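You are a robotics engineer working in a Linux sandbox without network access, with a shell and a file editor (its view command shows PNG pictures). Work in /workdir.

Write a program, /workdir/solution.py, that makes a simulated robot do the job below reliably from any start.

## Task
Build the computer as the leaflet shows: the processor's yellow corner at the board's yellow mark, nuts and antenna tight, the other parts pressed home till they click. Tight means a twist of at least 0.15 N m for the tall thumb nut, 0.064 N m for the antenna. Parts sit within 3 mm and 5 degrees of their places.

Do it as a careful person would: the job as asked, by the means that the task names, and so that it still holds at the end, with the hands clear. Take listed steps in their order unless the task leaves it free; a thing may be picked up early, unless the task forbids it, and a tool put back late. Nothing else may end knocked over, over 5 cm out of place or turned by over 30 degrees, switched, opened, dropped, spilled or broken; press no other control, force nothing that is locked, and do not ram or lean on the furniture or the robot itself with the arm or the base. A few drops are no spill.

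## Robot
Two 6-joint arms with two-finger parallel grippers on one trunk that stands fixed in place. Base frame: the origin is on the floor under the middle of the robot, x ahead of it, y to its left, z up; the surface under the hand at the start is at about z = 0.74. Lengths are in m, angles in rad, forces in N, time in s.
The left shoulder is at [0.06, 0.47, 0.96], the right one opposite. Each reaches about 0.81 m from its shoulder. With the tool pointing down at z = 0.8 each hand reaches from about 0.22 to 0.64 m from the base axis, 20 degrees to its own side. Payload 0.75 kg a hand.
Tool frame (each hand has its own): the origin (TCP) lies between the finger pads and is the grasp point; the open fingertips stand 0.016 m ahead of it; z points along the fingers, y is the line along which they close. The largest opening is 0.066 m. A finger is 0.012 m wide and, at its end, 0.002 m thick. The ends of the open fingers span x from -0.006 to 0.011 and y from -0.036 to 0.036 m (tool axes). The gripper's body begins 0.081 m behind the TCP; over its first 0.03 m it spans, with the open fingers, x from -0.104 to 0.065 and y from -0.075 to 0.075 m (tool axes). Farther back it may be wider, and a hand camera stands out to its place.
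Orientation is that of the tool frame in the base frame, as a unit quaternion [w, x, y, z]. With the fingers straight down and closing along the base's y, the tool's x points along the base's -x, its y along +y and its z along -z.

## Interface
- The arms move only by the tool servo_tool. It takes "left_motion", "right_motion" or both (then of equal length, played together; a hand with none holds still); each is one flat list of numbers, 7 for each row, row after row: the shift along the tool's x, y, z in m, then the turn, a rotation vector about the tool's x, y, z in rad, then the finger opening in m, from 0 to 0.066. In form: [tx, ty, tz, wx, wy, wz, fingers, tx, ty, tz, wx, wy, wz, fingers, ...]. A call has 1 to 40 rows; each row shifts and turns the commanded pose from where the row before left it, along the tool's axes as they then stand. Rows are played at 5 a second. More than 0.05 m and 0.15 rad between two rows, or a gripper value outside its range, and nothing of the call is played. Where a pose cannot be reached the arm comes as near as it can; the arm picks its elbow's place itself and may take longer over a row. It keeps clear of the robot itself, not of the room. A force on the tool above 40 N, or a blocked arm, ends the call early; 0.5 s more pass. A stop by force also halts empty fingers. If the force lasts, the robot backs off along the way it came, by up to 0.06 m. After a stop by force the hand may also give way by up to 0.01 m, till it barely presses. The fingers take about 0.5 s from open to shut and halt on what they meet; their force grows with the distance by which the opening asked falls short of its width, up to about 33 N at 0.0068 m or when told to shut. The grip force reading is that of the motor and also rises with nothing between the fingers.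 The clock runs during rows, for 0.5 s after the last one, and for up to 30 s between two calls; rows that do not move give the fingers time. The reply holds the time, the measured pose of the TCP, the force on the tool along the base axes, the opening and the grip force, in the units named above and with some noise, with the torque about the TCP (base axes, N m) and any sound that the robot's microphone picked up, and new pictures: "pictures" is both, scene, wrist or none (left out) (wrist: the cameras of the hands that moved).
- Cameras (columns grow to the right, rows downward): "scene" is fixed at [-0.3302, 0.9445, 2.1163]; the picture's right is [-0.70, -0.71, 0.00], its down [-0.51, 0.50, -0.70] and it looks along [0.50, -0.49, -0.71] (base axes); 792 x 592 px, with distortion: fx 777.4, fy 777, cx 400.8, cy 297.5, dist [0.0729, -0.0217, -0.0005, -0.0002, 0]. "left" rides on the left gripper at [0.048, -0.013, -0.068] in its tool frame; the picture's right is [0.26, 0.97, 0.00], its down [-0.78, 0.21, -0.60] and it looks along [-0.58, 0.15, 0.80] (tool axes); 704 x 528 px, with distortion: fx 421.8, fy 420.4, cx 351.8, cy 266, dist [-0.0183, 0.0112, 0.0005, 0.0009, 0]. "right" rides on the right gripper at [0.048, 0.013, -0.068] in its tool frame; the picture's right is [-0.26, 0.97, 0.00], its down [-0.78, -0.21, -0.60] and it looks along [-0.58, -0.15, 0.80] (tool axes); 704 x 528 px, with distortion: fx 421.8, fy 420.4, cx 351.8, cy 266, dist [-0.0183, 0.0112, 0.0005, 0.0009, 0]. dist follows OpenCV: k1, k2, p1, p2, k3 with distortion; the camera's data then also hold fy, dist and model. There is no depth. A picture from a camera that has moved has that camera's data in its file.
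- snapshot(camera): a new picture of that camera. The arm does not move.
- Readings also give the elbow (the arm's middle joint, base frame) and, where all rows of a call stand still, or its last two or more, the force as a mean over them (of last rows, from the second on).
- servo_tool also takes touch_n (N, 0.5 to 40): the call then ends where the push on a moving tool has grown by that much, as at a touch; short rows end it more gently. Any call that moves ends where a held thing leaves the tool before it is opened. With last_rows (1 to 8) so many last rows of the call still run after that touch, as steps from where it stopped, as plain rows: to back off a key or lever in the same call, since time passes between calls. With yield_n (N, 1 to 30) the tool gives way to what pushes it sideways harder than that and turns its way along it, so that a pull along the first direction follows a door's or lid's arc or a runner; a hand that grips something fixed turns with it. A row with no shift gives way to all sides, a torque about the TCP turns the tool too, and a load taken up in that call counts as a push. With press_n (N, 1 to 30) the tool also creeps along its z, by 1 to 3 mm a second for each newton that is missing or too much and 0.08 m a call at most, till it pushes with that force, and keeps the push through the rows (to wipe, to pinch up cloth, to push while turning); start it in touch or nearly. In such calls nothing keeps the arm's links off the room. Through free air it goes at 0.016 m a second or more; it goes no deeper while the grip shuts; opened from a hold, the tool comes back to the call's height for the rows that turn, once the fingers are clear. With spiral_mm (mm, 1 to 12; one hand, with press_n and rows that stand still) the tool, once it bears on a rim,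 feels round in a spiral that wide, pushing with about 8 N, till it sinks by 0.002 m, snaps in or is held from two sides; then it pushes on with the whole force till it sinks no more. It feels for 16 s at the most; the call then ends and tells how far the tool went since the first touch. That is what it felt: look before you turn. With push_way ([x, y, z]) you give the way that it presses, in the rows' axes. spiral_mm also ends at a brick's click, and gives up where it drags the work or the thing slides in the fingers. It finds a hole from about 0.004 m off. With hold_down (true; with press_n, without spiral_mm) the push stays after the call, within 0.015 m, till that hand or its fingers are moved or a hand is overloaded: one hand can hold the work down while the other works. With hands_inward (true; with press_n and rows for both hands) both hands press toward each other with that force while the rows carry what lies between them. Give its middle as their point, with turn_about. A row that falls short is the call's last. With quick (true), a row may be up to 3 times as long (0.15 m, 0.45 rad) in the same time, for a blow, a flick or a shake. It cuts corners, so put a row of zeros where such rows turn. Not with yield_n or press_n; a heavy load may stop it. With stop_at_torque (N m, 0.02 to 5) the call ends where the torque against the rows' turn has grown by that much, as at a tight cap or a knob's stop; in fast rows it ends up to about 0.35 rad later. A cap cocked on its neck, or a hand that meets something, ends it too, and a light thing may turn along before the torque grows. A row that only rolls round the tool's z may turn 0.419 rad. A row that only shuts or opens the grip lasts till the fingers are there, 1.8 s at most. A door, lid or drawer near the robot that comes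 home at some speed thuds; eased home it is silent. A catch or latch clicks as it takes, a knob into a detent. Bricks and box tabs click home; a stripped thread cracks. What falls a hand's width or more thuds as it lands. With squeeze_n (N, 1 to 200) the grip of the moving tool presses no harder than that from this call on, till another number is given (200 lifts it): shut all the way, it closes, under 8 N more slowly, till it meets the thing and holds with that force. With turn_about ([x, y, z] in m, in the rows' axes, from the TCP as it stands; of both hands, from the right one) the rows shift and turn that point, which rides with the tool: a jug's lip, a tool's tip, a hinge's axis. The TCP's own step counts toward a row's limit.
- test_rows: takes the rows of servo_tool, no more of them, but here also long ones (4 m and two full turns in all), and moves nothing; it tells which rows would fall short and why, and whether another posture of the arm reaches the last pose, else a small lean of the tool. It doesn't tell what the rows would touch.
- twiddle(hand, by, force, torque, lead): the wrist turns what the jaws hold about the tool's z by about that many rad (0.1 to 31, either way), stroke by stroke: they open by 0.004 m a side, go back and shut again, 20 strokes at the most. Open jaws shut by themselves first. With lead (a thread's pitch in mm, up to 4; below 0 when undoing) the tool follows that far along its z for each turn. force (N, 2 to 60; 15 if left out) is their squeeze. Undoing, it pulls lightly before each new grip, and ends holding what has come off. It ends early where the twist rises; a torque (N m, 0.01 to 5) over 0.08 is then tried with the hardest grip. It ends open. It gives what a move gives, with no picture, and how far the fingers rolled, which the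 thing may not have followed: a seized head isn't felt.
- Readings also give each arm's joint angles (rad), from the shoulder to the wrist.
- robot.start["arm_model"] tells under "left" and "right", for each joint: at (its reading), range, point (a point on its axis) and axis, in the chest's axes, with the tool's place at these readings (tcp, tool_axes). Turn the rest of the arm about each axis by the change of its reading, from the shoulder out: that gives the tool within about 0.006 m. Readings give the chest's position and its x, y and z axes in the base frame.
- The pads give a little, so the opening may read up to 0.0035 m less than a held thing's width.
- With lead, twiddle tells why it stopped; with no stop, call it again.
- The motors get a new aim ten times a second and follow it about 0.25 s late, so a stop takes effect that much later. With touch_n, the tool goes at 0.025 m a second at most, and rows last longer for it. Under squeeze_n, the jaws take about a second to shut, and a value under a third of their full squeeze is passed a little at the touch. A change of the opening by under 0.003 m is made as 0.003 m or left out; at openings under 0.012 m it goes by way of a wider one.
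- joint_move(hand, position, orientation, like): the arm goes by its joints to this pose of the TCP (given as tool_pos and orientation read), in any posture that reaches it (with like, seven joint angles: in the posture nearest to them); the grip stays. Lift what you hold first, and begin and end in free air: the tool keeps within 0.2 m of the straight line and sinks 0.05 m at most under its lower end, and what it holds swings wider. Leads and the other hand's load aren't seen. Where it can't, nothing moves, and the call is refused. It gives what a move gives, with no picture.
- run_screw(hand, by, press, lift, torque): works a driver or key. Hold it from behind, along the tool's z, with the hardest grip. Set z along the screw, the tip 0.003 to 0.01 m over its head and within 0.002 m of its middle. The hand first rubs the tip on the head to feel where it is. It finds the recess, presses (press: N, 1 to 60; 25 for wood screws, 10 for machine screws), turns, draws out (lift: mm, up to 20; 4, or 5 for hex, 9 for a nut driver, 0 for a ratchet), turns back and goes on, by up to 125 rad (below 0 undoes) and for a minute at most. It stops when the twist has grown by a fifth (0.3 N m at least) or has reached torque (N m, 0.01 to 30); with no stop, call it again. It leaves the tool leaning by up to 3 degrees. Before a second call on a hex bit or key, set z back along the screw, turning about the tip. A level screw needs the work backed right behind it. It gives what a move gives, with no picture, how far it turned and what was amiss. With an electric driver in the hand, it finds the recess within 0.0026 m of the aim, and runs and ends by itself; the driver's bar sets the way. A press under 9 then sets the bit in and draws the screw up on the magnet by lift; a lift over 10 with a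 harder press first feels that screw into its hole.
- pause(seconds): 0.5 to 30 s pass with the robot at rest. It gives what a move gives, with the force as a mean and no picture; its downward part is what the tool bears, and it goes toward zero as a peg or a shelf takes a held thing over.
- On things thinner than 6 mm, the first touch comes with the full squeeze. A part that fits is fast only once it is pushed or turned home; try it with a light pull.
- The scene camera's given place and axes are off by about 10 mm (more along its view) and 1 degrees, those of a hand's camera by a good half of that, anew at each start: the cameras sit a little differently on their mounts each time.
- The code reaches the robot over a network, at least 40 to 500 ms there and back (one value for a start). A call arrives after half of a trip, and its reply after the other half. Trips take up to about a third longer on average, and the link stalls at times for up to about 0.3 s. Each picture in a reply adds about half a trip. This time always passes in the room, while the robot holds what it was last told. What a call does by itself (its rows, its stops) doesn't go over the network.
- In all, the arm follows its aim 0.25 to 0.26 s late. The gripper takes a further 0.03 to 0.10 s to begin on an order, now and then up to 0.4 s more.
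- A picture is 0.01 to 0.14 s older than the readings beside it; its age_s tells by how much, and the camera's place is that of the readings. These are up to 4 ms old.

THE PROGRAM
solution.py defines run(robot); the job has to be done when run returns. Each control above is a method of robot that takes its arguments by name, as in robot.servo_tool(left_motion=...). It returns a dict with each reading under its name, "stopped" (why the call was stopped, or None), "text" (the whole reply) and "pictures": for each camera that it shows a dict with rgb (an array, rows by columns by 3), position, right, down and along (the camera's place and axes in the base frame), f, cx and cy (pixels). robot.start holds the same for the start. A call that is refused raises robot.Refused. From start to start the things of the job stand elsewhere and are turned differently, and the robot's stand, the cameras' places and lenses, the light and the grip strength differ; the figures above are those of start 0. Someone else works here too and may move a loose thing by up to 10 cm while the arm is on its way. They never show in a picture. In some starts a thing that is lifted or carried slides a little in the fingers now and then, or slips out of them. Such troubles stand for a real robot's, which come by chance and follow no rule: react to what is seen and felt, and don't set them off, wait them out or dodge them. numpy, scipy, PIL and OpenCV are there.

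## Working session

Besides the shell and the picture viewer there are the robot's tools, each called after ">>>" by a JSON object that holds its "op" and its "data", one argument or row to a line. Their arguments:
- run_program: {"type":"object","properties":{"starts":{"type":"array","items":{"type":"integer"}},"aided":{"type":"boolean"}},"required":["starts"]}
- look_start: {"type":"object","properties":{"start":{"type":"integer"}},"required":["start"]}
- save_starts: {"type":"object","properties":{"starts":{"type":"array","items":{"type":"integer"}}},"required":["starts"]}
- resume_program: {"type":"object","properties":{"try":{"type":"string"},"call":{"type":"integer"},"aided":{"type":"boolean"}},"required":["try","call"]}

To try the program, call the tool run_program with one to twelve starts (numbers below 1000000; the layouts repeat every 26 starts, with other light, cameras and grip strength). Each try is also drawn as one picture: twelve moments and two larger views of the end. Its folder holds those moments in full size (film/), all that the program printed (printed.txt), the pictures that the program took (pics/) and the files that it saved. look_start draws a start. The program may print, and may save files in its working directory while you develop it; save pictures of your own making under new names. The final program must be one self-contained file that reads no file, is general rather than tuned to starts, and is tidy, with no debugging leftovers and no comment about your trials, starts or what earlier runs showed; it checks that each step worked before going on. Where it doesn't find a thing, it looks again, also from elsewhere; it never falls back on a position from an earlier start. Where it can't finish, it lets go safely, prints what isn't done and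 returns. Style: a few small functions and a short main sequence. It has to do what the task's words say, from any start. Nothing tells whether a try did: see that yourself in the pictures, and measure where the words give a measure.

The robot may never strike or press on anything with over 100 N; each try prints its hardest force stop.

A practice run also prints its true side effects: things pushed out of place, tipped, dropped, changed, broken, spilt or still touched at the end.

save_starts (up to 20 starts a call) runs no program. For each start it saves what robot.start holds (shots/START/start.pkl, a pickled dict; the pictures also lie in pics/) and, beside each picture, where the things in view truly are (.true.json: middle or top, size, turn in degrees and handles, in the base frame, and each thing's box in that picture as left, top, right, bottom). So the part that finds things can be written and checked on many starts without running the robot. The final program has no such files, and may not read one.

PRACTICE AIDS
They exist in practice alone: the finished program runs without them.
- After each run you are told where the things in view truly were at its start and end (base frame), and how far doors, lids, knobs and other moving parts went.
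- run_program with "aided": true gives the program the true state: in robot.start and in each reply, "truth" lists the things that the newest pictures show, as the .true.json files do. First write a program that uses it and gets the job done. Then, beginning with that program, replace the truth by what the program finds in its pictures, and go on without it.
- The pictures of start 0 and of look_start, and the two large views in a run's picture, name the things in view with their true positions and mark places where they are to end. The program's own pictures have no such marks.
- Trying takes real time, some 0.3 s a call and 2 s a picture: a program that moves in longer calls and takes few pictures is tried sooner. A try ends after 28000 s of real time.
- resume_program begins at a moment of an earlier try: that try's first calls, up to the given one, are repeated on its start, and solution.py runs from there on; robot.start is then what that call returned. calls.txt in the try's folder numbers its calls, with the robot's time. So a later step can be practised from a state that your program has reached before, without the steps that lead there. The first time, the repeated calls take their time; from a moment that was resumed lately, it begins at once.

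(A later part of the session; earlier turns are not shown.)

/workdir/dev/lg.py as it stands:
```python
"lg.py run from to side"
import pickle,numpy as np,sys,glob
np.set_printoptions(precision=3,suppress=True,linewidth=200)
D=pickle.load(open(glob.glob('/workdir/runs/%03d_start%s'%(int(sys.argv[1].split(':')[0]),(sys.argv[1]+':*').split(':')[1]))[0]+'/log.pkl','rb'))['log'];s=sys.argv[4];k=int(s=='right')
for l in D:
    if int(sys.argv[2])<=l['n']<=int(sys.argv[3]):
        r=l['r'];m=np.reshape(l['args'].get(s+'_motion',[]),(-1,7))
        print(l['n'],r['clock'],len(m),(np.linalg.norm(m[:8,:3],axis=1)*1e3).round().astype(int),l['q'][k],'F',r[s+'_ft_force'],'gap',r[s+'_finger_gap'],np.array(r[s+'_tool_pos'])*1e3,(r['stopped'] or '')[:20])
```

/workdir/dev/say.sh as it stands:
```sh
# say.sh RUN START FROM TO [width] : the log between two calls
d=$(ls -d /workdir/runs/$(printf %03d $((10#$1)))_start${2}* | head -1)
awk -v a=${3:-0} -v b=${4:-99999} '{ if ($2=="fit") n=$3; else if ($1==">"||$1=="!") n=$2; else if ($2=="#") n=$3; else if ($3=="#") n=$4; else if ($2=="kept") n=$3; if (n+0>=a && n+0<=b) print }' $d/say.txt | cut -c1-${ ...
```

```bash
cd /workdir && python3 dev/lg.py 046:55 150 168 left;  python3 dev/lg.py 046:55 182 190 left; python3 dev/lg.py 046:55 197 212 left; echo; bash dev/say.sh 046 57 880 930 150 | grep -E " fit |plan" | head -60; python3 dev/lg.py 046:57 900 940 right
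```

```text
150 264.3 1 [0] [-0.947  0.753  1.306  0.173  0.953 -1.126] F [-0.2, -0.2, -6.1] gap 0.0447 [398.4  47.7 801.4] 
151 269.1 0 [] [-0.947  0.751  1.302  0.173  0.954 -1.126] F [1.0, -1.9, -5.7] gap 0.0447 [399.4  46.4 803.9] 
152 270.3 0 [] [-0.947  0.75   1.301  0.173  0.954 -1.124] F [1.2, -3.1, -6.2] gap 0.0447 [399.6  46.2 804.4] 
153 276.1 19 [30 30 25 26 27 28 29 30] [-0.142  1.12   0.729 -0.623  0.69   0.815] F [-20.2, 2.0, 4.7] gap 0.0657 [746.6 296.5 813.1] 
154 277.0 1 [0] [-0.142  1.121  0.728 -0.625  0.689  0.817] F [-17.0, 2.1, 4.1] gap 0.0657 [746.9 296.4 813.3] 
155 278.5 3 [8 8 8] [-0.139  1.186  0.682 -0.639  0.668  0.869] F [-22.3, 2.1, 4.5] gap 0.0657 [751.1 298.4 789.1] 
156 279.3 1 [0] [-0.139  1.187  0.679 -0.639  0.668  0.869] F [-20.5, 2.2, 4.3] gap 0.0657 [751.5 298.5 789.3] 
157 280.9 3 [2 0 0] [-0.14   1.191  0.674 -0.63   0.662  0.864] F [-16.1, 2.3, 4.3] gap 0.0657 [752.8 299.4 788.5] 
158 282.2 3 [2 0 0] [-0.138  1.194  0.672 -0.632  0.67   0.86 ] F [-23.2, 2.5, 4.4] gap 0.0657 [751.6 299.7 786.5] 
159 283.5 3 [1 0 0] [-0.138  1.196  0.661 -0.62   0.684  0.848] F [-4.7, 0.5, 3.4] gap 0.0657 [751.4 299.7 787.7] 
160 284.8 3 [7 1 2] [-0.138  1.204  0.668 -0.653  0.651  0.878] F [6.5, -1.2, 1.4] gap 0.0657 [754.2 299.2 784.1] 
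161 286.1 3 [1 0 0] [-0.138  1.205  0.668 -0.644  0.652  0.88 ] F [-21.5, 2.4, 4.0] gap 0.0657 [753.7 300.  782.4] 
162 287.4 3 [2 0 0] [-0.139  1.205  0.668 -0.663  0.651  0.899] F [5.4, -0.5, 2.0] gap 0.0657 [753.8 297.6 783.7] 
163 288.7 3 [1 0 0] [-0.14   1.205  0.66  -0.641  0.661  0.867] F [-23.7, 2.7, 4.5] gap 0.0657 [753.9 298.4 785.2] 
164 290.2 3 [3 0 0] [-0.139  1.206  0.664 -0.648  0.65   0.881] F [3.4, 0.0, 1.9] gap 0.0657 [754.6 298.8 783.7] 
165 291.9 3 [0 0 0] [-0.141  1.207  0.673 -0.656  0.643  0.885] F [-5.4, -0.1, 2.9] gap 0.0 [753.3 297.5 780.6] 
166 292.9 2 [0 0] [-0.141  1.208  0.673 -0.656  0.643  0.885] F [-5.8, 0.7, 3.2] gap 0.0 [753.2 297.5 780.4] 
167 294.4 4 [1 0 0 0] [-0.141  1.208  0.673 -0.656  0.643  0.885] F [-4.6, 0.7, 2.7] gap 0.0 [753.1 297.5 780.2] 
168 296.9 9 [8 8 8 8 8 8 8 8] [-0.141  1.129  0.686 -0.6    0.705  0.813] F [25.7, -3.5, -7.0] gap 0.0 [752.2 297.5 821.7] 
182 321.4 14 [12  9  7  4  3  4  6  8] [-0.371  1.059  0.871  0.691  0.427 -0.935] F [-2.7, 1.0, 4.3] gap 0.066 [749.4 258.  826.1] 
183 322.4 1 [0] [-0.371  1.059  0.872  0.691  0.426 -0.935] F [-2.4, 1.4, 4.0] gap 0.066 [749.3 257.9 825.8] 
184 323.8 3 [11 12 12] [-0.373  1.124  0.856  0.7    0.4   -0.963] F [-14.7, 6.5, 7.0] gap 0.0579 [745.5 255.6 788.4] 
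185 324.7 1 [0] [-0.373  1.125  0.856  0.7    0.397 -0.963] F [-10.2, 4.7, 5.4] gap 0.0579 [745.6 255.  788.5] 
186 326.5 3 [1 0 0] [-0.376  1.13   0.848  0.726  0.398 -0.991] F [-6.3, 3.8, 4.7] gap 0.0579 [747.  253.6 789.5] 
187 328.1 5 [6 6 6 6 6] [-0.376  1.193  0.822  0.782  0.374 -1.052] F [-14.7, 7.5, 8.7] gap 0.0579 [745.9 254.2 759.5] 
188 330.1 3 [0 0 0] [-0.376  1.199  0.807  0.764  0.374 -1.038] F [-7.0, 4.1, 4.2] gap 0.0 [747.7 252.6 760.6] 
189 331.2 2 [0 0] [-0.376  1.199  0.807  0.764  0.374 -1.038] F [-6.9, 3.3, 4.5] gap 0.0 [747.7 252.6 760.6] 
190 332.9 5 [3 3 0 0 0] [-0.376  1.201  0.798  0.745  0.38  -1.021] F [-13.5, 6.8, 4.9] gap 0.0 [748.4 252.1 761.7] 
197 344.9 5 [14 14  8 13 13] [-0.404  1.189  0.613  0.71   0.581 -1.026] F [-19.5, 10.7, 4.4] gap 0.0579 [764.9 246.4 828.5] 
198 345.8 1 [0] [-0.405  1.192  0.608  0.712  0.586 -1.031] F [-18.5, 9.9, 4.3] gap 0.0579 [764.9 245.9 828.6] 
199 348.2 7 [7 5 0 0 2 1 1] [-0.405  1.214  0.585  0.702  0.592 -1.018] F [-13.3, 6.7, 4.3] gap 0.0579 [764.9 245.6 820.4] 
200 349.4 3 [4 0 0] [-0.406  1.215  0.616  0.709  0.576 -1.016] F [11.9, -6.5, -2.3] gap 0.0579 [760.8 245.6 808.4] 
201 350.7 3 [6 0 0] [-0.406  1.215  0.613  0.719  0.572 -1.042] F [6.8, -3.9, -2.5] gap 0.0579 [762.2 245.6 810.8] 
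202 352.0 3 [1 0 0] [-0.406  1.215  0.613  0.712  0.572 -1.031] F [8.9, -3.6, -2.1] gap 0.0579 [761.9 245.3 810.4] 
203 353.3 3 [2 0 0] [-0.406  1.214  0.601  0.698  0.584 -1.005] F [-6.6, 4.2, -1.0] gap 0.0579 [762.4 245.  813.9] 
204 355.8 9 [2 2 2 3 3 3 4 4] [-0.407  1.211  0.554  0.744  0.566 -1.073] F [-10.5, 6.3, 1.2] gap 0.0579 [774.  241.4 841.6] 
205 359.2 14 [6 2 1 1 1 0 0 0] [-0.406  1.213  0.548  0.712  0.562 -1.035] F [-15.8, 8.2, 2.0] gap 0.0579 [773.9 238.8 841.6] 
206 360.6 3 [30  0  0] [-0.406  1.216  0.622  0.777  0.536 -1.093] F [-4.9, 2.7, 1.7] gap 0.0579 [766.  244.2 813.7] 
207 361.9 3 [15  0  0] [-0.406  1.214  0.591  0.747  0.549 -1.072] F [-1.6, 1.3, 0.3] gap 0.0579 [769.3 241.9 825.5] 
208 363.2 3 [6 0 0] [-0.406  1.215  0.604  0.759  0.539 -1.087] F [11.8, -7.0, -1.7] gap 0.0579 [768.2 242.2 820.5] 
209 364.4 3 [5 0 0] [-0.406  1.215  0.604  0.754  0.538 -1.08 ] F [13.5, -7.2, -2.9] gap 0.0579 [768.1 241.7 820.3] 
210 365.9 3 [0 0 0] [-0.406  1.215  0.608  0.763  0.537 -1.093] F [15.7, -7.6, -3.3] gap 0.0 [768.  242.5 819.4] 
211 367.0 2 [0 0] [-0.406  1.215  0.608  0.763  0.537 -1.093] F [14.6, -6.9, -3.2] gap 0.0 [767.9 242.5 819.3] 
212 368.5 4 [1 0 0 0] [-0.406  1.214  0.61   0.763  0.535 -1.093] F [7.2, -4.1, -2.5] gap 0.0 [767.9 242.5 819.4] 

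   . fit 881 right card rack 0.54 272 u 0.4 [ 0.5 -0.2  0.2  0.  -0.  -0.4]
   . fit 881 right card rack 0.53 273 u 0.4 [ 0.5 -0.2  0.2  0.  -0.  -0.4]
   . plan [ 0.   0.5 50.8  7.9 -7.9 89.8] 0.0 [ 0.28  0.97  0.91  0.1   1.28 -1.72] [ 1.26  0.87  1.06 -0.02  1.05 -0.33]
   . fit 883 right card rack 0.41 324 u 0.5 [-0.1 -0.1 -0.   0.   0.  -0.1]
   . fit 883 right card rack 0.62 322 u 0.8 [-0.9 -1.3  0.2 -0.  -0.  -2.3]
   . fit 883 right sound card 0.6 122 u 3.0 [ 0.1 -0.   0.1  0.1  0.7  2. ]
   . fit 885 right card rack 0.76 289 u 0.8 [-0.   0.1  0.1  0.   0.   0.1]
   . fit 885 right sound card 0.7 136 u 1.2 [ 0.1 -0.3 -0.   0.4 -0.2  0.8]
   . fit 904 left board 0.69 900 u 1.6 [-1.7  0.3 -0.3  0.1  0.1 -0.1]
   . fit 904 right board 0.56 716 u 3.1 [-0.2  1.  -0.9  0.   0.2 -0.1]
   . fit 904 left board 0.7 900 u 0.9 [-1.7  0.4 -0.2  0.1 -0.1  0. ]
   . fit 904 right board 0.54 716 u 3.2 [ 1.8  1.3 -0.8 -0.   0.2 -0. ]
   . fit 904 left sound card 0.16 105 u 2.2 [ 0.5 -1.6 -1.3 -1.9 -0.1 -1.1]
   . fit 904 right sound card 0.83 233 u 3.0 [-0.4 -3.8 -1.5 -4.  -0.1 -0.5]
   . fit 904 left sound card 0.31 105 u 0.9 [ 0.3  0.8 -4.4 -0.6 -0.2 -0.1]
   . fit 904 right sound card 0.82 242 u 1.7 [-0.3 -7.1  1.1 -6.8 -0.8 -1. ]
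   . fit 906 left board 0.68 900 u 1.0 [ 0.2  0.2  0.1  0.  -0.1  0.1]
   . fit 906 right board 0.43 437 u 1.0 [-0.2  0.1  0.1  0.   0.  -0. ]
   . fit 906 left board 0.68 900 u 0.9 [ 0.2  0.2  0.1  0.  -0.1  0.1]
   . fit 906 right board 0.43 437 u 1.1 [-0.2  0.1  0.1  0.   0.   0. ]
   . fit 906 left sound card 0.11 95 u 0.4 [ 0.   0.  -0.2 -0.   0.1 -0. ]
   . fit 906 right sound card 0.64 233 u 1.3 [ 0.3 -0.7  0.3 -0.4 -0.5 -0.2]
   . fit 906 left sound card 0.3 95 u 0.9 [-0.1  4.3 -3.5  3.3  0.2  0.5]
   . fit 906 right sound card 0.64 243 u 1.0 [ 1.1 -0.9  0.5 -0.6 -1.4 -0.3]
   . fit 911 left board 0.68 900 u 0.8 [ 0.2  0.1  0.   0.  -0.   0. ]
   . fit 911 right board 0.44 399 u 0.5 [-0.1  0.1  0.   0.   0.  -0. ]
   . fit 911 left board 0.68 900 u 0.7 [ 0.2  0.1  0.   0.  -0.   0. ]
   . fit 911 right board 0.44 400 u 0.6 [-0.1  0.1  0.   0.   0.  -0. ]
   . fit 911 left sound card 0.09 95 u 0.6 [ 0.1  0.3 -0.5  0.2  0.  -0. ]
   . fit 911 right sound card 0.75 223 u 0.5 [ 0.  -0.1 -0.   0.1 -0.1 -0.1]
   . fit 911 left sound card 0.27 98 u 1.1 [-0.6  6.5 -4.3  4.9  0.6 -0. ]
   . fit 911 right sound card 0.68 239 u 0.7 [ 0.  -0.3 -0.2  2.4 -0.   0.2]
   . fit 917 left board 0.68 900 u 0.8 [-0.1  0.2 -0.   0.  -0.   0.1]
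   . fit 917 right board 0.43 444 u 1.0 [ 0.2  0.1 -0.1  0.  -0.  -0.1]
   . fit 917 left board 0.68 900 u 0.5 [-0.1  0.2 -0.   0.  -0.   0.1]
   . fit 917 right board 0.43 444 u 1.1 [ 0.2  0.1 -0.1  0.  -0.  -0.1]
   . fit 917 left sound card 0.11 91 u 0.4 [ 0.1  0.  -0.2 -0.   0.  -0.1]
   . fit 917 right sound card 0.67 205 u 1.2 [-0.4  0.3 -0.1  0.3  0.2 -0.3]
   . fit 917 left sound card 0.29 77 u 1.3 [-0.3  5.7 -5.5  6.3  0.3  0.1]
   . fit 917 right sound card 0.66 233 u 0.7 [-0.2 -0.2 -1.8  1.9  0.2 -0. ]
   . fit 920 left board 0.69 900 u 0.8 [-0.2 -0.1 -0.   0.  -0.  -0. ]
   . fit 920 right board 0.43 395 u 1.1 [-0.  -0.2  0.   0.   0.   0. ]
   . fit 920 left board 0.69 900 u 0.5 [-0.2 -0.1 -0.   0.  -0.  -0. ]
   . fit 920 right board 0.43 395 u 1.1 [ 0.  -0.2  0.   0.   0.   0. ]
   . fit 920 left sound card 0.12 86 u 0.3 [ 0.   0.6 -0.4  0.2  0.   0.1]
   . fit 920 right sound card 0.58 260 u 2.1 [-0.1 -1.6  1.5 -0.5 -0.2 -0.9]
   . fit 920 left sound card 0.37 81 u 1.2 [-0.4 10.4 -3.4  9.8  0.4 -0.4]
   . fit 920 right sound card 0.64 243 u 1.9 [ 1.4 -0.7  0.5 -0.7 -0.9  0.8]
   . fit 928 left board 0.7 900 u 0.8 [-0.2  0.  -0.   0.  -0.  -0. ]
   . fit 928 right board 0.46 466 u 0.6 [ 0.2 -0.4 -0.1 -0.  -0.  -0. ]
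   . fit 928 left board 0.7 900 u 0.5 [-0.3  0.  -0.   0.  -0.  -0. ]
   . fit 928 right board 0.46 466 u 0.6 [ 0.2 -0.4 -0.1 -0.  -0.  -0. ]
   . fit 928 left sound card 0.04 86 u 0.1 [-0.   0.1 -0.   0.   0.   0. ]
   . fit 928 right sound card 0.42 249 u 3.3 [ 0.3  0.4  0.1  0.4  0.  -1.2]
   . fit 928 left sound card 0.26 101 u 1.6 [-0.5  8.7  1.8 11.5  0.6 -0.8]
   . fit 928 right sound card 0.55 244 u 1.6 [-0.9  7.2  5.   8.1  0.9 -0.3]
900 1688.8 4 [5 5 5 0] [ 0.282  0.937  0.855  0.11   1.389 -1.717] F [-2.1, -0.6, -7.4] gap 0.007 [ 593.8 -292.7  825.7] 
901 1697.7 40 [15 15 15 15 15 15 15 14] [ 1.159  0.758  0.85  -0.024  1.407 -0.459] F [9.7, 19.0, 0.0] gap 0.007 [294.4  54.4 927.6] 
902 1700.9 13 [15 15 15 15 15 15 15 15] [ 1.264  0.819  1.047 -0.04   1.112 -0.312] F [0.9, 5.0, 4.2] gap 0.007 [241.5  80.3 837.3] 
903 1704.2 0 [] [ 1.265  0.821  1.048 -0.04   1.111 -0.312] F [0.0, 1.4, 4.0] gap 0.007 [241.3  80.  835.8] 
904 1705.0 1 [0] [ 1.265  0.821  1.049 -0.04   1.11  -0.312] F [0.8, 1.1, 3.5] gap 0.007 [241.2  79.9 835.4] 
905 1707.7 5 [6 6 5 5 5] [ 1.251  0.82   1.13   0.023  0.97  -0.372] F [4.6, 17.1, -1.9] gap 0.007 [239.3  84.3 815.5] 
906 1708.5 1 [0] [ 1.251  0.819  1.131  0.024  0.969 -0.372] F [5.1, 14.8, -1.1] gap 0.007 [239.3  84.3 815.5] 
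907 1710.8 3 [1 0 0] [ 1.237  0.817  1.143  0.066  0.955 -0.4  ] F [4.2, 13.2, -0.8] gap 0.007 [240.4  83.6 814.1] 
908 1712.0 3 [3 0 0] [ 1.237  0.816  1.143  0.068  0.954 -0.403] F [-2.7, -9.0, -4.1] gap 0.007 [240.4  83.8 814.4] 
909 1713.2 3 [1 0 0] [ 1.239  0.815  1.143  0.066  0.955 -0.405] F [1.3, 2.9, -4.2] gap 0.007 [239.7  84.  814.9] 
910 1714.4 3 [0 0 0] [ 1.239  0.815  1.141  0.066  0.955 -0.398] F [-1.5, -5.1, -3.1] gap 0.007 [239.8  84.4 815.4] 
911 1715.2 1 [0] [ 1.238  0.815  1.14   0.066  0.954 -0.398] F [1.6, 2.4, -2.9] gap 0.007 [240.1  84.8 815.7] 
912 1717.4 3 [2 0 0] [ 1.239  0.814  1.144  0.066  0.935 -0.403] F [5.4, 15.0, -1.8] gap 0.007 [240.6  87.6 816.2] 
913 1718.7 3 [20  0  0] [ 1.238  0.816  1.139  0.068  0.954 -0.407] F [-1.9, -5.5, 6.3] gap 0.007 [240.3  85.  815.8] 
914 1720.0 3 [2 0 0] [ 1.237  0.817  1.138  0.068  0.956 -0.403] F [-0.7, -3.3, 8.6] gap 0.007 [240.4  85.  815.8] 
915 1721.2 3 [1 0 0] [ 1.237  0.817  1.138  0.068  0.953 -0.4  ] F [2.1, 4.3, 10.6] gap 0.007 [240.6  85.5 815.8] 
916 1723.4 8 [3 3 3 3 3 0 0 0] [ 1.239  0.818  1.136  0.063  0.953 -0.408] F [-2.4, -12.4, 18.8] gap 0.007 [240.8  85.9 815.8] 
917 1724.2 1 [0] [ 1.239  0.818  1.136  0.063  0.953 -0.412] F [-5.2, -20.8, 16.7] gap 0.007 [240.8  86.  815.8] 
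918 1742.1 10 [0 0 0 0 0 0 0 0] [ 1.24   0.817  1.141  0.063  0.954 -0.424] F [4.6, 8.4, 10.5] gap 0.007 [239.8  84.7 814.7] 
919 1742.9 0 [] [ 1.24   0.817  1.141  0.063  0.954 -0.424] F [-1.7, -1.8, 8.2] gap 0.007 [239.8  84.7 814.7] 
920 1743.7 1 [0] [ 1.24   0.817  1.141  0.063  0.954 -0.424] F [-0.6, -1.9, 8.9] gap 0.007 [239.8  84.7 814.7] 
921 1747.3 10 [3 2 2 2 2 2 2 0] [ 1.263  0.978  0.808 -0.026  1.295 -0.318] F [-4.5, -16.6, 13.5] gap 0.007 [242.9  88.  815.1] 
922 1749.4 7 [3 3 3 3 0 0 0] [ 1.26   0.978  0.81  -0.024  1.299 -0.321] F [-6.3, -16.6, 19.2] gap 0.007 [243.4  86.4 814.2] 
923 1751.4 7 [3 3 3 3 0 0 0] [ 1.26   0.978  0.812 -0.026  1.299 -0.319] F [3.0, 7.8, 31.7] gap 0.0072 [243.8  85.9 813.8] 
924 1753.4 7 [2 2 2 2 0 0 0] [ 1.26   0.979  0.809 -0.026  1.301 -0.321] F [-8.4, -23.9, 29.1] gap 0.0072 [243.8  85.9 813.9] 
925 1754.8 7 [2 2 2 2 0 0 0] [ 1.26   0.981  0.807 -0.026  1.304 -0.321] F [-2.6, -9.5, -1.1] gap 0.0072 [243.5  85.8 813.5] stopped in row 4 (ri
926 1760.2 25 [3 3 3 3 3 3 3 3] [ 1.26   0.984  0.8   -0.026  1.31  -0.318] F [-4.1, -9.5, -0.9] gap 0.007 [243.8  85.7 813.5] stopped in row 24 (r
927 1761.6 4 [7 7 7 4] [ 1.26   0.978  0.797 -0.026  1.322 -0.318] F [2.2, 7.7, -7.0] gap 0.007 [243.3  85.3 818. ] 
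928 1762.4 1 [0] [ 1.261  0.977  0.797 -0.026  1.322 -0.318] F [3.1, 7.6, -6.2] gap 0.007 [243.2  85.4 818.5] 
929 1764.8 0 [] [ 1.261  0.976  0.796 -0.026  1.321 -0.318] F [3.6, 7.9, -5.3] gap 0.007 [243.3  86.  819.6] 
930 1766.0 0 [] [ 1.261  0.975  0.796 -0.026  1.323 -0.318] F [3.3, 8.4, -5.5] gap 0.007 [243.1  85.8 820.2] 
931 1768.3 0 [] [ 1.261  0.974  0.796 -0.026  1.324 -0.318] F [3.1, 8.0, -5.6] gap 0.007 [243.   86.1 821. ] 
932 1769.7 4 [0 0 0 0] [ 1.261  0.973  0.795 -0.026  1.324 -0.318] F [2.8, 9.1, -5.6] gap 0.007 [243.   86.3 821.5] 
933 1771.7 7 [8 8 8 8 8 8 8] [ 1.262  0.908  0.762 -0.024  1.43  -0.314] F [-0.9, -1.4, -7.9] gap 0.007 [240.8  80.9 868.5] 
934 1774.6 0 [] [ 1.261  0.906  0.759 -0.024  1.433 -0.314] F [1.0, 4.0, -6.5] gap 0.007 [241.1  81.3 870.8] 
935 1775.8 0 [] [ 1.262  0.905  0.758 -0.024  1.432 -0.314] F [0.6, 4.8, -5.8] gap 0.007 [241.   81.8 871.4] 
936 1778.5 10 [14 14 14 14 13 13 13 13] [ 1.281  1.17   0.527 -0.08   1.76  -0.279] F [-6.3, -24.1, 5.1] gap 0.007 [228.   38.4 795.5] 
937 1784.0 24 [8 8 8 8 8 8 8 8] [ 1.285  1.198  0.51  -0.091  1.812 -0.288] F [-3.0, -11.4, 20.3] gap 0.0072 [224.5  28.5 788.2] 
938 1792.5 39 [5 5 5 5 5 5 5 5] [ 1.283  1.195  0.51  -0.08   1.792 -0.288] F [-7.7, -24.0, 21.0] gap 0.0072 [225.1  32.5 788.2] 
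939 1793.9 0 [] [ 1.283  1.195  0.51  -0.08   1.792 -0.288] F [-6.7, -20.0, 21.2] gap 0.0072 [225.1  32.7 788.2] 
940 1795.1 0 [] [ 1.283  1.196  0.508 -0.08   1.792 -0.288] F [-5.2, -17.6, 20.9] gap 0.0072 [225.2  32.9 788.2] 
```

```bash
cd /workdir && cat dev/ims.py; bash dev/say.sh 046 48 430 460 170 | grep -v " fit "; python3 dev/lg.py 046:48 444 452 left
```

```text
"ims.py run n1 n2 ... : tiles the last fit overlay of each call"
import sys,glob,cv2,numpy as np
d=glob.glob('/workdir/runs/%03d_start%s'%(int(sys.argv[1].split(':')[0]),(sys.argv[1]+':*').split(':')[1]))[0];ims=[]
for a in sys.argv[2:]:
    n,*w=a.split(':');f=sorted(glob.glob(f'{d}/f{int(n):04d}_*{w[0] if w else ""}*.jpg'));ims.append(cv2.imread(f[-1]))
c=min(len(ims),2 if len(ims)==4 else 3);H=max(i.shape[0] for i in ims);W=max(i.shape[1] for i in ims);S=np.zeros((H*((len(ims)+c-1)//c),W*c,3),np.uint8)
for k,i in enumerate(ims): S[k//c*H:k//c*H+i.shape[0],k%c*W:k%c*W+i.shape[1]]=i
cv2.imwrite('/workdir/dev/s.png',S if c<3 else cv2.resize(S,None,fx=.66,fy=.66,interpolation=cv2.INTER_AREA))
  > 431 [ 2.9  3.4 25.8  0.7 -0.7  0.2] [ 4.2  3.5 25.4  1.  -0.2  0.3] 0.69 F [-0.4 -0.4  2.9] true z 81 [ 3.4 -1.4  0.1] 1
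  > 433 [-0.5 -0.7  6.  -0.4  0.1 -0.1] [-0.3 -0.2  5.4 -0.4 -0.1  0.2] 0.69 F [1.4 0.7 4.4] true z 62 [ 2.6 -0.9 -1. ] 1
  > 438 [-0.5  0.4  2.7  0.2 -0.3 -0.1] [-0.5  0.1  2.5  0.1 -0.4 -0.2] 0.66 F [-7.1  4.   3.3] true z 59 [ 3.5 -1.7  0.1] 1
  > 444 [ 0.3 -0.5  0.9 -0.1 -0.1  0. ] [ 0.2 -0.1  1.2  0.1 -0.3  0. ] 0.68 F [-2.5  0.8  6.5] true z 58 [ 3.4 -1.8 -0.2] 0
press 5 # 445 p [426.1 150.4 819.8] lag [ 3. 19. -1. 18.  3. -1.] F [-2.9  0.6  8.7] gap 54.8
press 11 # 446 p [426.  151.  819.6] lag [ 2. 31.  8. 22. -7.  6.] F [-7.8  2.5 16. ] gap 54.8
  ! 447 servo_tool {} None ['heard: snap']
press 17 # 447 p [425.6 150.8 818.6] lag [ 5. 42. 15. 37. -8.  8.] F [-1.3 -1.2 19.3] gap 54.8
  ! 449 servo_tool {} stopped in row 1 (left hand): the force on the tool passed its limit at 40 N (the readings are from after the stop); the commanded pose is now the m
  > 451 [-0.4  0.2 -0.1  0.5 -0.3 -0.6] [-0.5 -0.   0.2  0.2  0.2 -0.8] 0.72 F [ 0.6 -1.3 -7.6] true z 57 [ 3.7 -1.8 -0.2] 0
== kept 451 placed fan t 822.5
   . ===== white memory stick
   . right travel [ 0.3  -0.46  1.02] spare 0.007 1
   . plan [ 6.6  0.  38.6  0.  10.   0. ] 180.0 [-0.3   0.53  1.82 -0.05  0.95 -0.23] [-0.89  0.72  1.39  0.19  0.92  2.22]
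   . left travel [0.428 0.349 0.828] spare 0.0013 2
   . at grip [ 1.   0.7  1.  -0.2  0.5 -0.1]
444 809.9 1 [0] [-0.498  0.521  1.869 -1.061  0.675  1.981] F [-2.5, 0.8, 6.5] gap 0.0548 [418.9 150.6 815.9] 
445 812.5 5 [2 2 0 0 0] [-0.498  0.522  1.869 -1.065  0.676  1.983] F [-2.9, 0.6, 8.7] gap 0.0548 [419.  150.5 815.7] 
446 814.4 7 [2 2 2 2 0 0 0] [-0.497  0.523  1.863 -1.047  0.682  1.976] F [-7.8, 2.5, 16.0] gap 0.0548 [419.  151.1 815.6] 
447 816.4 7 [3 3 3 3 0 0 0] [-0.499  0.524  1.863 -1.044  0.68   1.974] F [-1.3, -1.2, 19.3] gap 0.0548 [418.6 150.9 814.6] 
448 819.5 12 [3 3 3 3 3 3 3 3] [-0.499  0.525  1.863 -1.044  0.681  1.974] F [-0.6, -0.1, 3.6] gap 0.0548 [418.5 150.8 814.7] 
449 820.3 3 [0 0 0] [-0.498  0.524  1.862 -1.044  0.682  1.972] F [-2.2, 1.4, -0.4] gap 0.0621 [418.9 151.1 815. ] stopped in row 1 (le
450 821.7 4 [11 11 10 10] [-0.496  0.453  1.861 -0.976  0.714  1.885] F [0.0, -1.1, -6.6] gap 0.0658 [419.6 152.3 844.3] 
451 822.5 1 [0] [-0.496  0.453  1.86  -0.976  0.716  1.885] F [0.6, -1.3, -7.6] gap 0.0658 [419.6 152.2 844.6] 
452 827.2 0 [] [-0.497  0.45   1.859 -0.976  0.716  1.885] F [1.5, -0.8, -5.7] gap 0.0658 [419.8 151.5 846.2] 
```

```bash
cd /workdir && ls && wc -l src/* && cat src/f_* src/g_*
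```

```text
dev
pics
runs
shots
solution.py
src
start0
   81 src/a_geometry.py
   84 src/b_solids.py
  136 src/c_parts.py
  236 src/d_vision.py
  101 src/e_belief.py
  198 src/f_arms.py
  122 src/g_moves.py
  154 src/h_desk.py
  132 src/i_finding.py
  217 src/j_taking.py
  138 src/k_fitting.py
  100 src/l_main.py
 1699 total


# ---------------------------------------------------------------- the arms

UPPER, FORE, PALM = np.array([0.05955, 0, 0.3]), 0.3, 0.1997
LIMITS = np.array([[-2.9, -1.7, 0.52, -2.9, 0.25, -2.98], [2.9, 1.21, 2.9, 2.9, 2.14, 2.98]])
LAG = np.array([[-0.7, -26, -1.5, -1, -0.5, 0], [0.7, 5, 1.5, 1, 0.5, 0]]) * 1e-3
STIFFNESS = np.array([280, 220, 450, 23, 107, 15])
MOUNT = spread(np.array([4.5, 4.5, 8]), 0.5)
OPEN, EMPTY = 0.066, 0.0005


def links(shoulder, q):
    """The tool's pose, and a point and the axis of each joint."""
    R, p, points, axes = np.eye(3), shoulder, [], []
    for axis, angle, reach in zip((Z, Y, Y, X, Y, X), q - (0, 0, np.pi / 2, 0, 0, 0), (0 * X, UPPER, FORE * X, 0 * X, 0 * X, PALM * X)):
        points.append(p)
        axes.append(R @ axis)
        R = R @ rot(axis * angle)
        p = p + R @ reach
    return pose(R @ rot(Y * np.pi / 2), p), np.array(points), np.array(axes)


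def joints(shoulder, T):
    """The joint angles for a pose of the tool; those of the stretched arm where it is too far."""
    w, upper = T[:3, 3] - PALM * T[:3, 2] - shoulder, norm(UPPER)
    bend = np.arccos(np.clip((w @ w - upper ** 2 - FORE ** 2) / (2 * upper * FORE), -1, 1))
    lean = np.arctan2(norm(w[:2]), w[2]) - np.arctan2(FORE * np.sin(bend), upper + FORE * np.cos(bend))
    waist, crook = np.arctan2(w[1], w[0]), np.arctan2(UPPER[0], UPPER[2])
    M = (rot(Z * waist) @ rot(Y * (lean + bend - np.pi / 2))).T @ T[:3, :3] @ rot(-Y * np.pi / 2)
    return np.array([waist, lean - crook, bend + crook, np.arctan2(M[1, 0], -M[2, 0]), np.arccos(np.clip(M[0, 0], -1, 1)),
                     np.arctan2(M[0, 1], M[0, 2])])


def pointing(heading, tilt=0.0):
    """A tool that points down, leaning by `tilt` toward `heading`, with its camera on the side away from there."""
    return turn(Z, heading) @ turn(Y, np.pi - tilt)


def camera_pose(picture):
    axes = np.array([picture["right"], picture["down"], picture["along"]]).T
    return pose(Rotation.from_matrix(axes).as_matrix(), picture["position"])


class Arm(Body):
    """`q` are the joint readings, `errors` what they are off by, and `lag` how far the command is ahead of them."""

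    def __init__(self, world, side):
        self.stand = Body(world, side)
        self.stand.put(None, np.eye(4), spread(1.5, 0.02))
        super().__init__(world, side, hand(OPEN))
        start, self.sign = world.robot.start, 1 if side == "left" else -1
        self.shoulder = np.add(start["chest position"], start["arm_model"][side]["point"][1])
        self.errors, self.lag, self.q, self.gap, self.grip = np.zeros(6), LAG.mean(0), None, OPEN, OPEN
        self.put(self.stand, np.eye(4), np.diag([1, 1, 1, 3.5, 2.5, 3.5]) * DEG)
        self.read(start)
        self.camera = Body(world, side)
        self.camera.put(self, inv(self.pose()) @ camera_pose(start["pictures"][side]), MOUNT)

    def read(self, reply):
        q = np.array(reply[self.name + "_joint angles"])[[0, 1, 3, 4, 5, 6]] * np.where([1, 0, 0, 1, 0, 1], -self.sign, 1)
        T = links(self.shoulder, q)[0]
        q = q + np.linalg.pinv(self.rates(q)[:3]) @ apply(inv(T), reply[self.name + "_tool_pos"])
        if self.q is not None:
            self.loosen(np.eye(6) * 0.05 * DEG * np.sqrt(np.abs(q - self.q).max()))
            self.lag = self.lag + self.q - q
        self.q, self.force = q, np.array(reply[self.name + "_ft_force"])
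        if abs(reply[self.name + "_finger_gap"] - self.gap) > 0.15 * MM:
            self.gap = reply[self.name + "_finger_gap"]
            self.shape = Shape(hand(self.gap))

    def rates(self, q):
        """The tool's twist, in its own axes, for a turn of each joint."""
        T, points, axes = links(self.shoulder, q)
        return np.c_[np.cross(axes, T[:3, 3] - points) @ T[:3, :3], axes @ T[:3, :3]].T

    def pose(self, q=None):
        return self.stand.local @ links(self.shoulder, (self.q if q is None else q) + self.errors)[0]

    def jacobian(self):
        J = adjoint(inv(self.pose()) @ self.stand.local) @ self.stand.jacobian()
        J[:, self.slots] = self.rates(self.q + self.errors)
        return J

    def correct(self, change):
        self.errors = self.errors + change

    def angles(self, T):
        return joints(self.shoulder, inv(self.stand.local) @ T) - self.errors

    def reaches(self, T, spare=0.0):
        q = self.angles(T)
        return bool(np.all((q > LIMITS[0] + spare) & (q < LIMITS[1] - spare)))

    def at(self, T, distance, angle):
        step = twist_of(inv(self.pose()) @ T)
        return norm(step[:3]) < distance and norm(step[3:]) < angle

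    def play(self, path=(), rest=0, wiggle=0.0, touching=False, **options):
        """Commands the joint angles of a path one after another, then stands still for `rest` rows.

        The robot leaves out tiny changes of its aim; a wiggle of the wrist makes it take them up.
        """
        aims, q = [self.q + self.lag, *path], self.q
        if wiggle:
            aims += [aims[-1] + np.eye(6)[5] * wiggle, aims[-1]]
        poses = [links(self.shoulder, aim)[0] for aim in aims]
        steps = [twist_of(inv(a) @ b) for a, b in zip(poses, poses[1:])] + [np.zeros(6)] * rest
        for aim in aims:
            q = np.clip(q, aim - LAG[1], aim - LAG[0])
        for first in range(0, len(steps), 40):
            rows = [float(v) for step in steps[first:first + 40] for v in (*step, self.grip)]
            reply = self.world.call("servo_tool", **{self.name + "_motion": rows}, **options)
            reply["stopped"] = reply["stopped"] or "out of reach" in reply["text"]
            if reply["stopped"]:
                self.lag = np.zeros(6)
                return reply
        self.lag = aims[-1] - (self.q if touching or not len(path) else q)
        return reply

    def rows_to(self, stops, pace=0.04, load=0.0):
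        """The commands that lead through stops (joint angles), each joint ahead by what its friction and load cost."""
        path, q, aim = [], self.q, self.q + self.lag
        for stop in stops:
            lag = np.where(np.abs(stop - q) < 0.001, np.clip(aim - q, *LAG), np.where(stop > q, LAG[1], LAG[0]))
            goal = np.clip(stop + load + lag, *LIMITS)
            poses = [links(self.shoulder, aim + (goal - aim) * k / 8)[0] for k in range(9)]
            longest = max(np.max(norm(twist_of(inv(a) @ b).reshape(2, 3), axis=1) / (pace, 0.135)) for a, b in zip(poses, poses[1:]))
            path += list(np.linspace(aim, goal, int(8 * longest) + 2)[1:])
            q, aim = stop, goal
        return path

    def line(self, target, spacing):
        T = self.pose()
        step = twist_of(inv(T) @ target)
        count = int(max(norm(step[:3]), norm(step[3:]) / 7) / spacing) + 1
        return [self.angles(moved(T, step * k / count)) for k in range(1, count + 1)]

    def glide(self, target, pace=0.012):
        """Moves the tool along a straight line."""
        if self.play(self.rows_to(self.line(target, pace), 1.5 * pace))["stopped"]:
            raise Failed("something has stopped the " + self.name + " hand")

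    def haul(self, target, spacing):
        """Takes a load along a straight line; the command runs ahead by as much as the arm has fallen behind."""
        load = np.zeros(6)
        for stop in self.line(target, spacing):
            for _ in range(4):
                if self.play(self.rows_to([stop], 0.005, load), rest=1, touching=True)["stopped"] or self.gap < EMPTY:
                    return
                load += stop - self.q
                st("haul", self)
                if self.at(self.pose(stop), 0.005, 0.06):
                    break

    def bear(self, target, force=0.0, point=(0, 0, 0), pace=3 * MM, **options):
        """Heads for a pose against whatever is in the way, pushing down on `point` (tool axes) with a further force."""
        push = -force * self.pose()[2, :3]
        load = self.rates(self.q).T @ np.r_[push, np.cross(point, push)] / STIFFNESS
        self.loosen(np.eye(6) * 0.03 * DEG)
        return self.play(self.rows_to([self.angles(target)], pace, load), rest=3, touching=True, **options)

    def feel_about(self, width):
        """Presses down and feels round for a way in. That shifts the command, which is then set back to where the arm is."""
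        reply = self.play(rest=10, press_n=9, spiral_mm=width, push_way=[float(v) for v in -self.pose()[2, :3]])
        position, orientation, like = [reply[self.name + key] for key in ("_tool_pos", "_orientation", "_joint angles")]
        self.world.call("joint_move", hand=self.name, position=position, orientation=orientation, like=like)
        self.lag = np.zeros(6)

    def steer(self, target, point=(0, 0, 0), within=0.5 * MM, slack=1.5 * MM, tries=4):
        """Brings `point` (tool axes) to its place at the target pose, level `within` and in height within `slack`."""
        if not self.reaches(target, -0.15):
            raise Failed("the " + self.name + " arm does not reach its aim")
        if not self.at(target, 0.015, 0.2):
            self.glide(target, 0.006)
        for _ in range(tries):
            T = self.pose()
            there = apply(T, point)
            weigh = np.diag(1 / np.r_[within, within, slack, [0.8 * DEG, 0.8 * DEG, 0.6 * DEG]])
            error = weigh @ np.r_[apply(target, point) - there, rotvec(target @ inv(T))]
            DEBUG_STEER(self, error / np.diag(weigh))
            if norm(error) < 1.2:
                return True
            J = weigh @ adjoint(shift(*-there) @ T) @ self.rates(self.q + self.errors)
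            change = np.linalg.lstsq(J * (1, 0, 1, 1, 1, 1), error, rcond=1e-6)[0]
            if norm(J @ change - error) > 0.7:
                change = np.linalg.lstsq(J, error, rcond=1e-6)[0]
            self.play(self.rows_to([self.q + change * (0.6 if norm(error) < 3 else 0.9)]), wiggle=0.04)
        return False

    def roll(self, angle, step=0.4, **options):
        """Turns the last joint alone to that angle."""
        aim = self.q + self.lag
        return self.play(np.linspace(aim, np.r_[aim[:5], angle], int(abs(angle - aim[5]) / step) + 2)[1:], **options)

    def fingers(self, gap, **options):
        self.grip = float(np.clip(gap, 0, OPEN))
        return self.play(rest=3, **options)


# ---------------------------------------------------------------- getting about

def outline(shape, spacing=9 * MM):
    """Points along a shape's edges, no two of them in the same small cell."""
    count = np.int32(norm(shape.edges[:, 1] - shape.edges[:, 0], axis=1) / spacing) + 2
    points = np.concatenate([np.linspace(a, b, n) for (a, b), n in zip(shape.edges, count)])
    return points[np.unique(np.round(points / (spacing / 2)), axis=0, return_index=True)[1]]


def bulk(arm, q, count=14):
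    """Points on the line from the elbow by the wrist to the hand."""
    T, points, _ = links(arm.shoulder, q + arm.errors)
    return np.r_[np.linspace(points[2], points[4], count), np.linspace(points[4], apply(T, (0, 0, -0.1)), 4)]


class Clearance:
    """Tells how much room an arm's hand, and what it holds, would have at other joint angles."""

    def __init__(self, arm, without=(), gap=None):
        self.arm, self.other = arm, arm.world.other(arm)
        self.shape = arm.whole() if gap is None else Shape(hand(gap))
        self.points = outline(self.shape)
        self.scene = arm.world.scene([*arm.family(), *without])

    def __call__(self, q):
        T = self.arm.pose(q)
        points = apply(T, self.points)
        own, other = bulk(self.arm, q), bulk(self.other, self.other.q)
        hands = np.r_[self.shape.distance(apply(inv(T), other)), self.other.shape.distance(apply(inv(self.other.pose()), own))]
        over_table = apply(inv(self.arm.world.top.pose()), points)[:, 2].min() - TABLE_Z
        least = min(over_table, norm(own[:, None] - other, axis=2).min() - 0.11, hands.min() - 0.03, 0.04)
        for shape, place in self.scene:
            mine = apply(inv(place), points)
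            near = np.all((mine > shape.low - least) & (mine < shape.high + least), 1) if least > 0 else ()
            if np.any(near):
                least = min(least, shape.distance(mine[near]).min(), self.shape.distance(apply(inv(T) @ place, shape.corners)).min())
        return least


def raised(arm, q, height, fold=0.0):
    """Joint angles with the tool at least that high, drawn toward the shoulder as far as that needs, or till the elbow is at `fold`."""
    T = arm.pose(q)
    T[2, 3] = max(T[2, 3], height)
    for _ in range(90):
        if arm.angles(T)[2] > max(fold, min(q[2] - 0.01, 0.75)):
            break
        T[:2, 3] -= 0.01 * (T[:2, 3] - PALM * T[:2, 2] - arm.shoulder[:2])
    return arm.angles(T)


def route(arm, goal, margin=0.033):
    """The lowest way to the joint angles `goal` that leaves room: the room that it has to spare, and its stops."""
    room, start = Clearance(arm), arm.q
    ends, routes = (room(start), room(goal)), []
    for fold, height in itertools.product((0, 1.9), np.r_[0, np.arange(0.86, 1.13, 0.04)]):
        stops, spare = [start, raised(arm, start, height, fold), raised(arm, goal, height, fold), goal], []
        for a, b in zip(stops, stops[1:]):
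            for q in np.linspace(a, b, int(np.abs(b - a).max() / 0.06) + 2)[1:]:
                away = [norm(arm.pose(q)[:3, 3] - arm.pose(end)[:3, 3]) for end in (start, goal)]
                spare.append(room(q) - min(margin, *(0.7 * e + 0.2 * d for e, d in zip(ends, away))))
        routes.append((min(spare), [b for a, b in zip(stops, stops[1:]) if norm(b - a) > 1e-4] or [goal]))
        if min(spare) > 0:
            break
    DEBUG_SAY(arm.name, "travel", arm.pose(goal)[:3, 3], "spare", max(r[0] for r in routes), len(routes))
    return max(routes, key=lambda route: route[0])


def travel(arm, target):
    """Goes to a pose in free air: slowly with a load at arm's length, and more slowly again if the arm is stopped on the way."""
    laden = len(arm.family()) > 1 and min(arm.q[2], arm.angles(target)[2]) < 1.15
    for pace in (0.015, 0.008, 0.005) if laden else (0.04, 0.015, 0.008):
        arm.play(arm.rows_to(route(arm, arm.angles(target))[1], pace), rest=1)
        if arm.at(target, 0.03, 0.15):
            return
    raise Failed("the " + arm.name + " arm does not get through")


def park(arm):
    place = shift(0.3, 0.46 * arm.sign, 1.02) @ pointing(0)
    if norm((place - arm.pose())[:3, 3]) > 0.03:
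        travel(arm, place)
        arm.fingers(OPEN)


def viewpoint(arm, point, way, distance, roll=0.0):
    """The tool's pose that shows a point, above the fingers in the picture, from that far along the unit vector `way`."""
    ray = arm.camera.local[:3, :3] @ (0, -0.3, 1) / norm((0, -0.3, 1))
    heading, tilt = np.arctan2(-way[1], -way[0]), np.arccos(way[2])
    R = pointing(heading, tilt)[:3, :3] @ rot(Z * roll) @ rot(np.cross(ray, Z) * np.arccos(ray[2]) / norm(ray[:2]))
    return pose(R, point + way * distance - R @ arm.camera.local[:3, 3])


def direction(heading, elevation):
    return np.array([np.cos(heading) * np.cos(elevation), np.sin(heading) * np.cos(elevation), np.sin(elevation)])


def lookouts(arm, point, distances, elevations):
    """Poses of the tool, within reach and with room round them, whose camera shows a point."""
    room, home = Clearance(arm), np.arctan2(*(arm.shoulder - point)[1::-1])
    for distance, elevation, swing, roll in itertools.product(distances, elevations, (0, 30, -30, 60, -60), (0, 80, -80)):
        T = viewpoint(arm, point, direction(home + swing * DEG, elevation * DEG), distance, roll * DEG)
        if T[0, 3] > 0.2 and arm.reaches(T, 0.12) and room(arm.angles(T)) > 0.035:
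            yield T


def watch(arm, body, place, skip=0):
    """Brings an arm's camera to where it shows much of a body that will be at `place`, and of the board."""
    desk = arm.world
    view, scene = copy.copy(desk.lenses[arm.camera]), [(body.shape, place)] + desk.scene([body, arm])

    def worth(T):
        view.T = T @ arm.camera.local
        edges = Edges(view, scene + [(arm.shape, T)], 8.0)
        return np.sqrt(abs(np.linalg.det(edges.across.T @ edges.across)))

    poses = sorted(lookouts(arm, place[:3, 3] + Z * 0.01, (0.2, 0.26, 0.32), (30, 39, 48)), key=worth, reverse=True)
    DEBUG_SAY("watch", len(poses))
    for T in np.roll(poses, -skip, 0):
        if route(arm, arm.angles(T))[0] > -0.004:
            return travel(arm, T)
```

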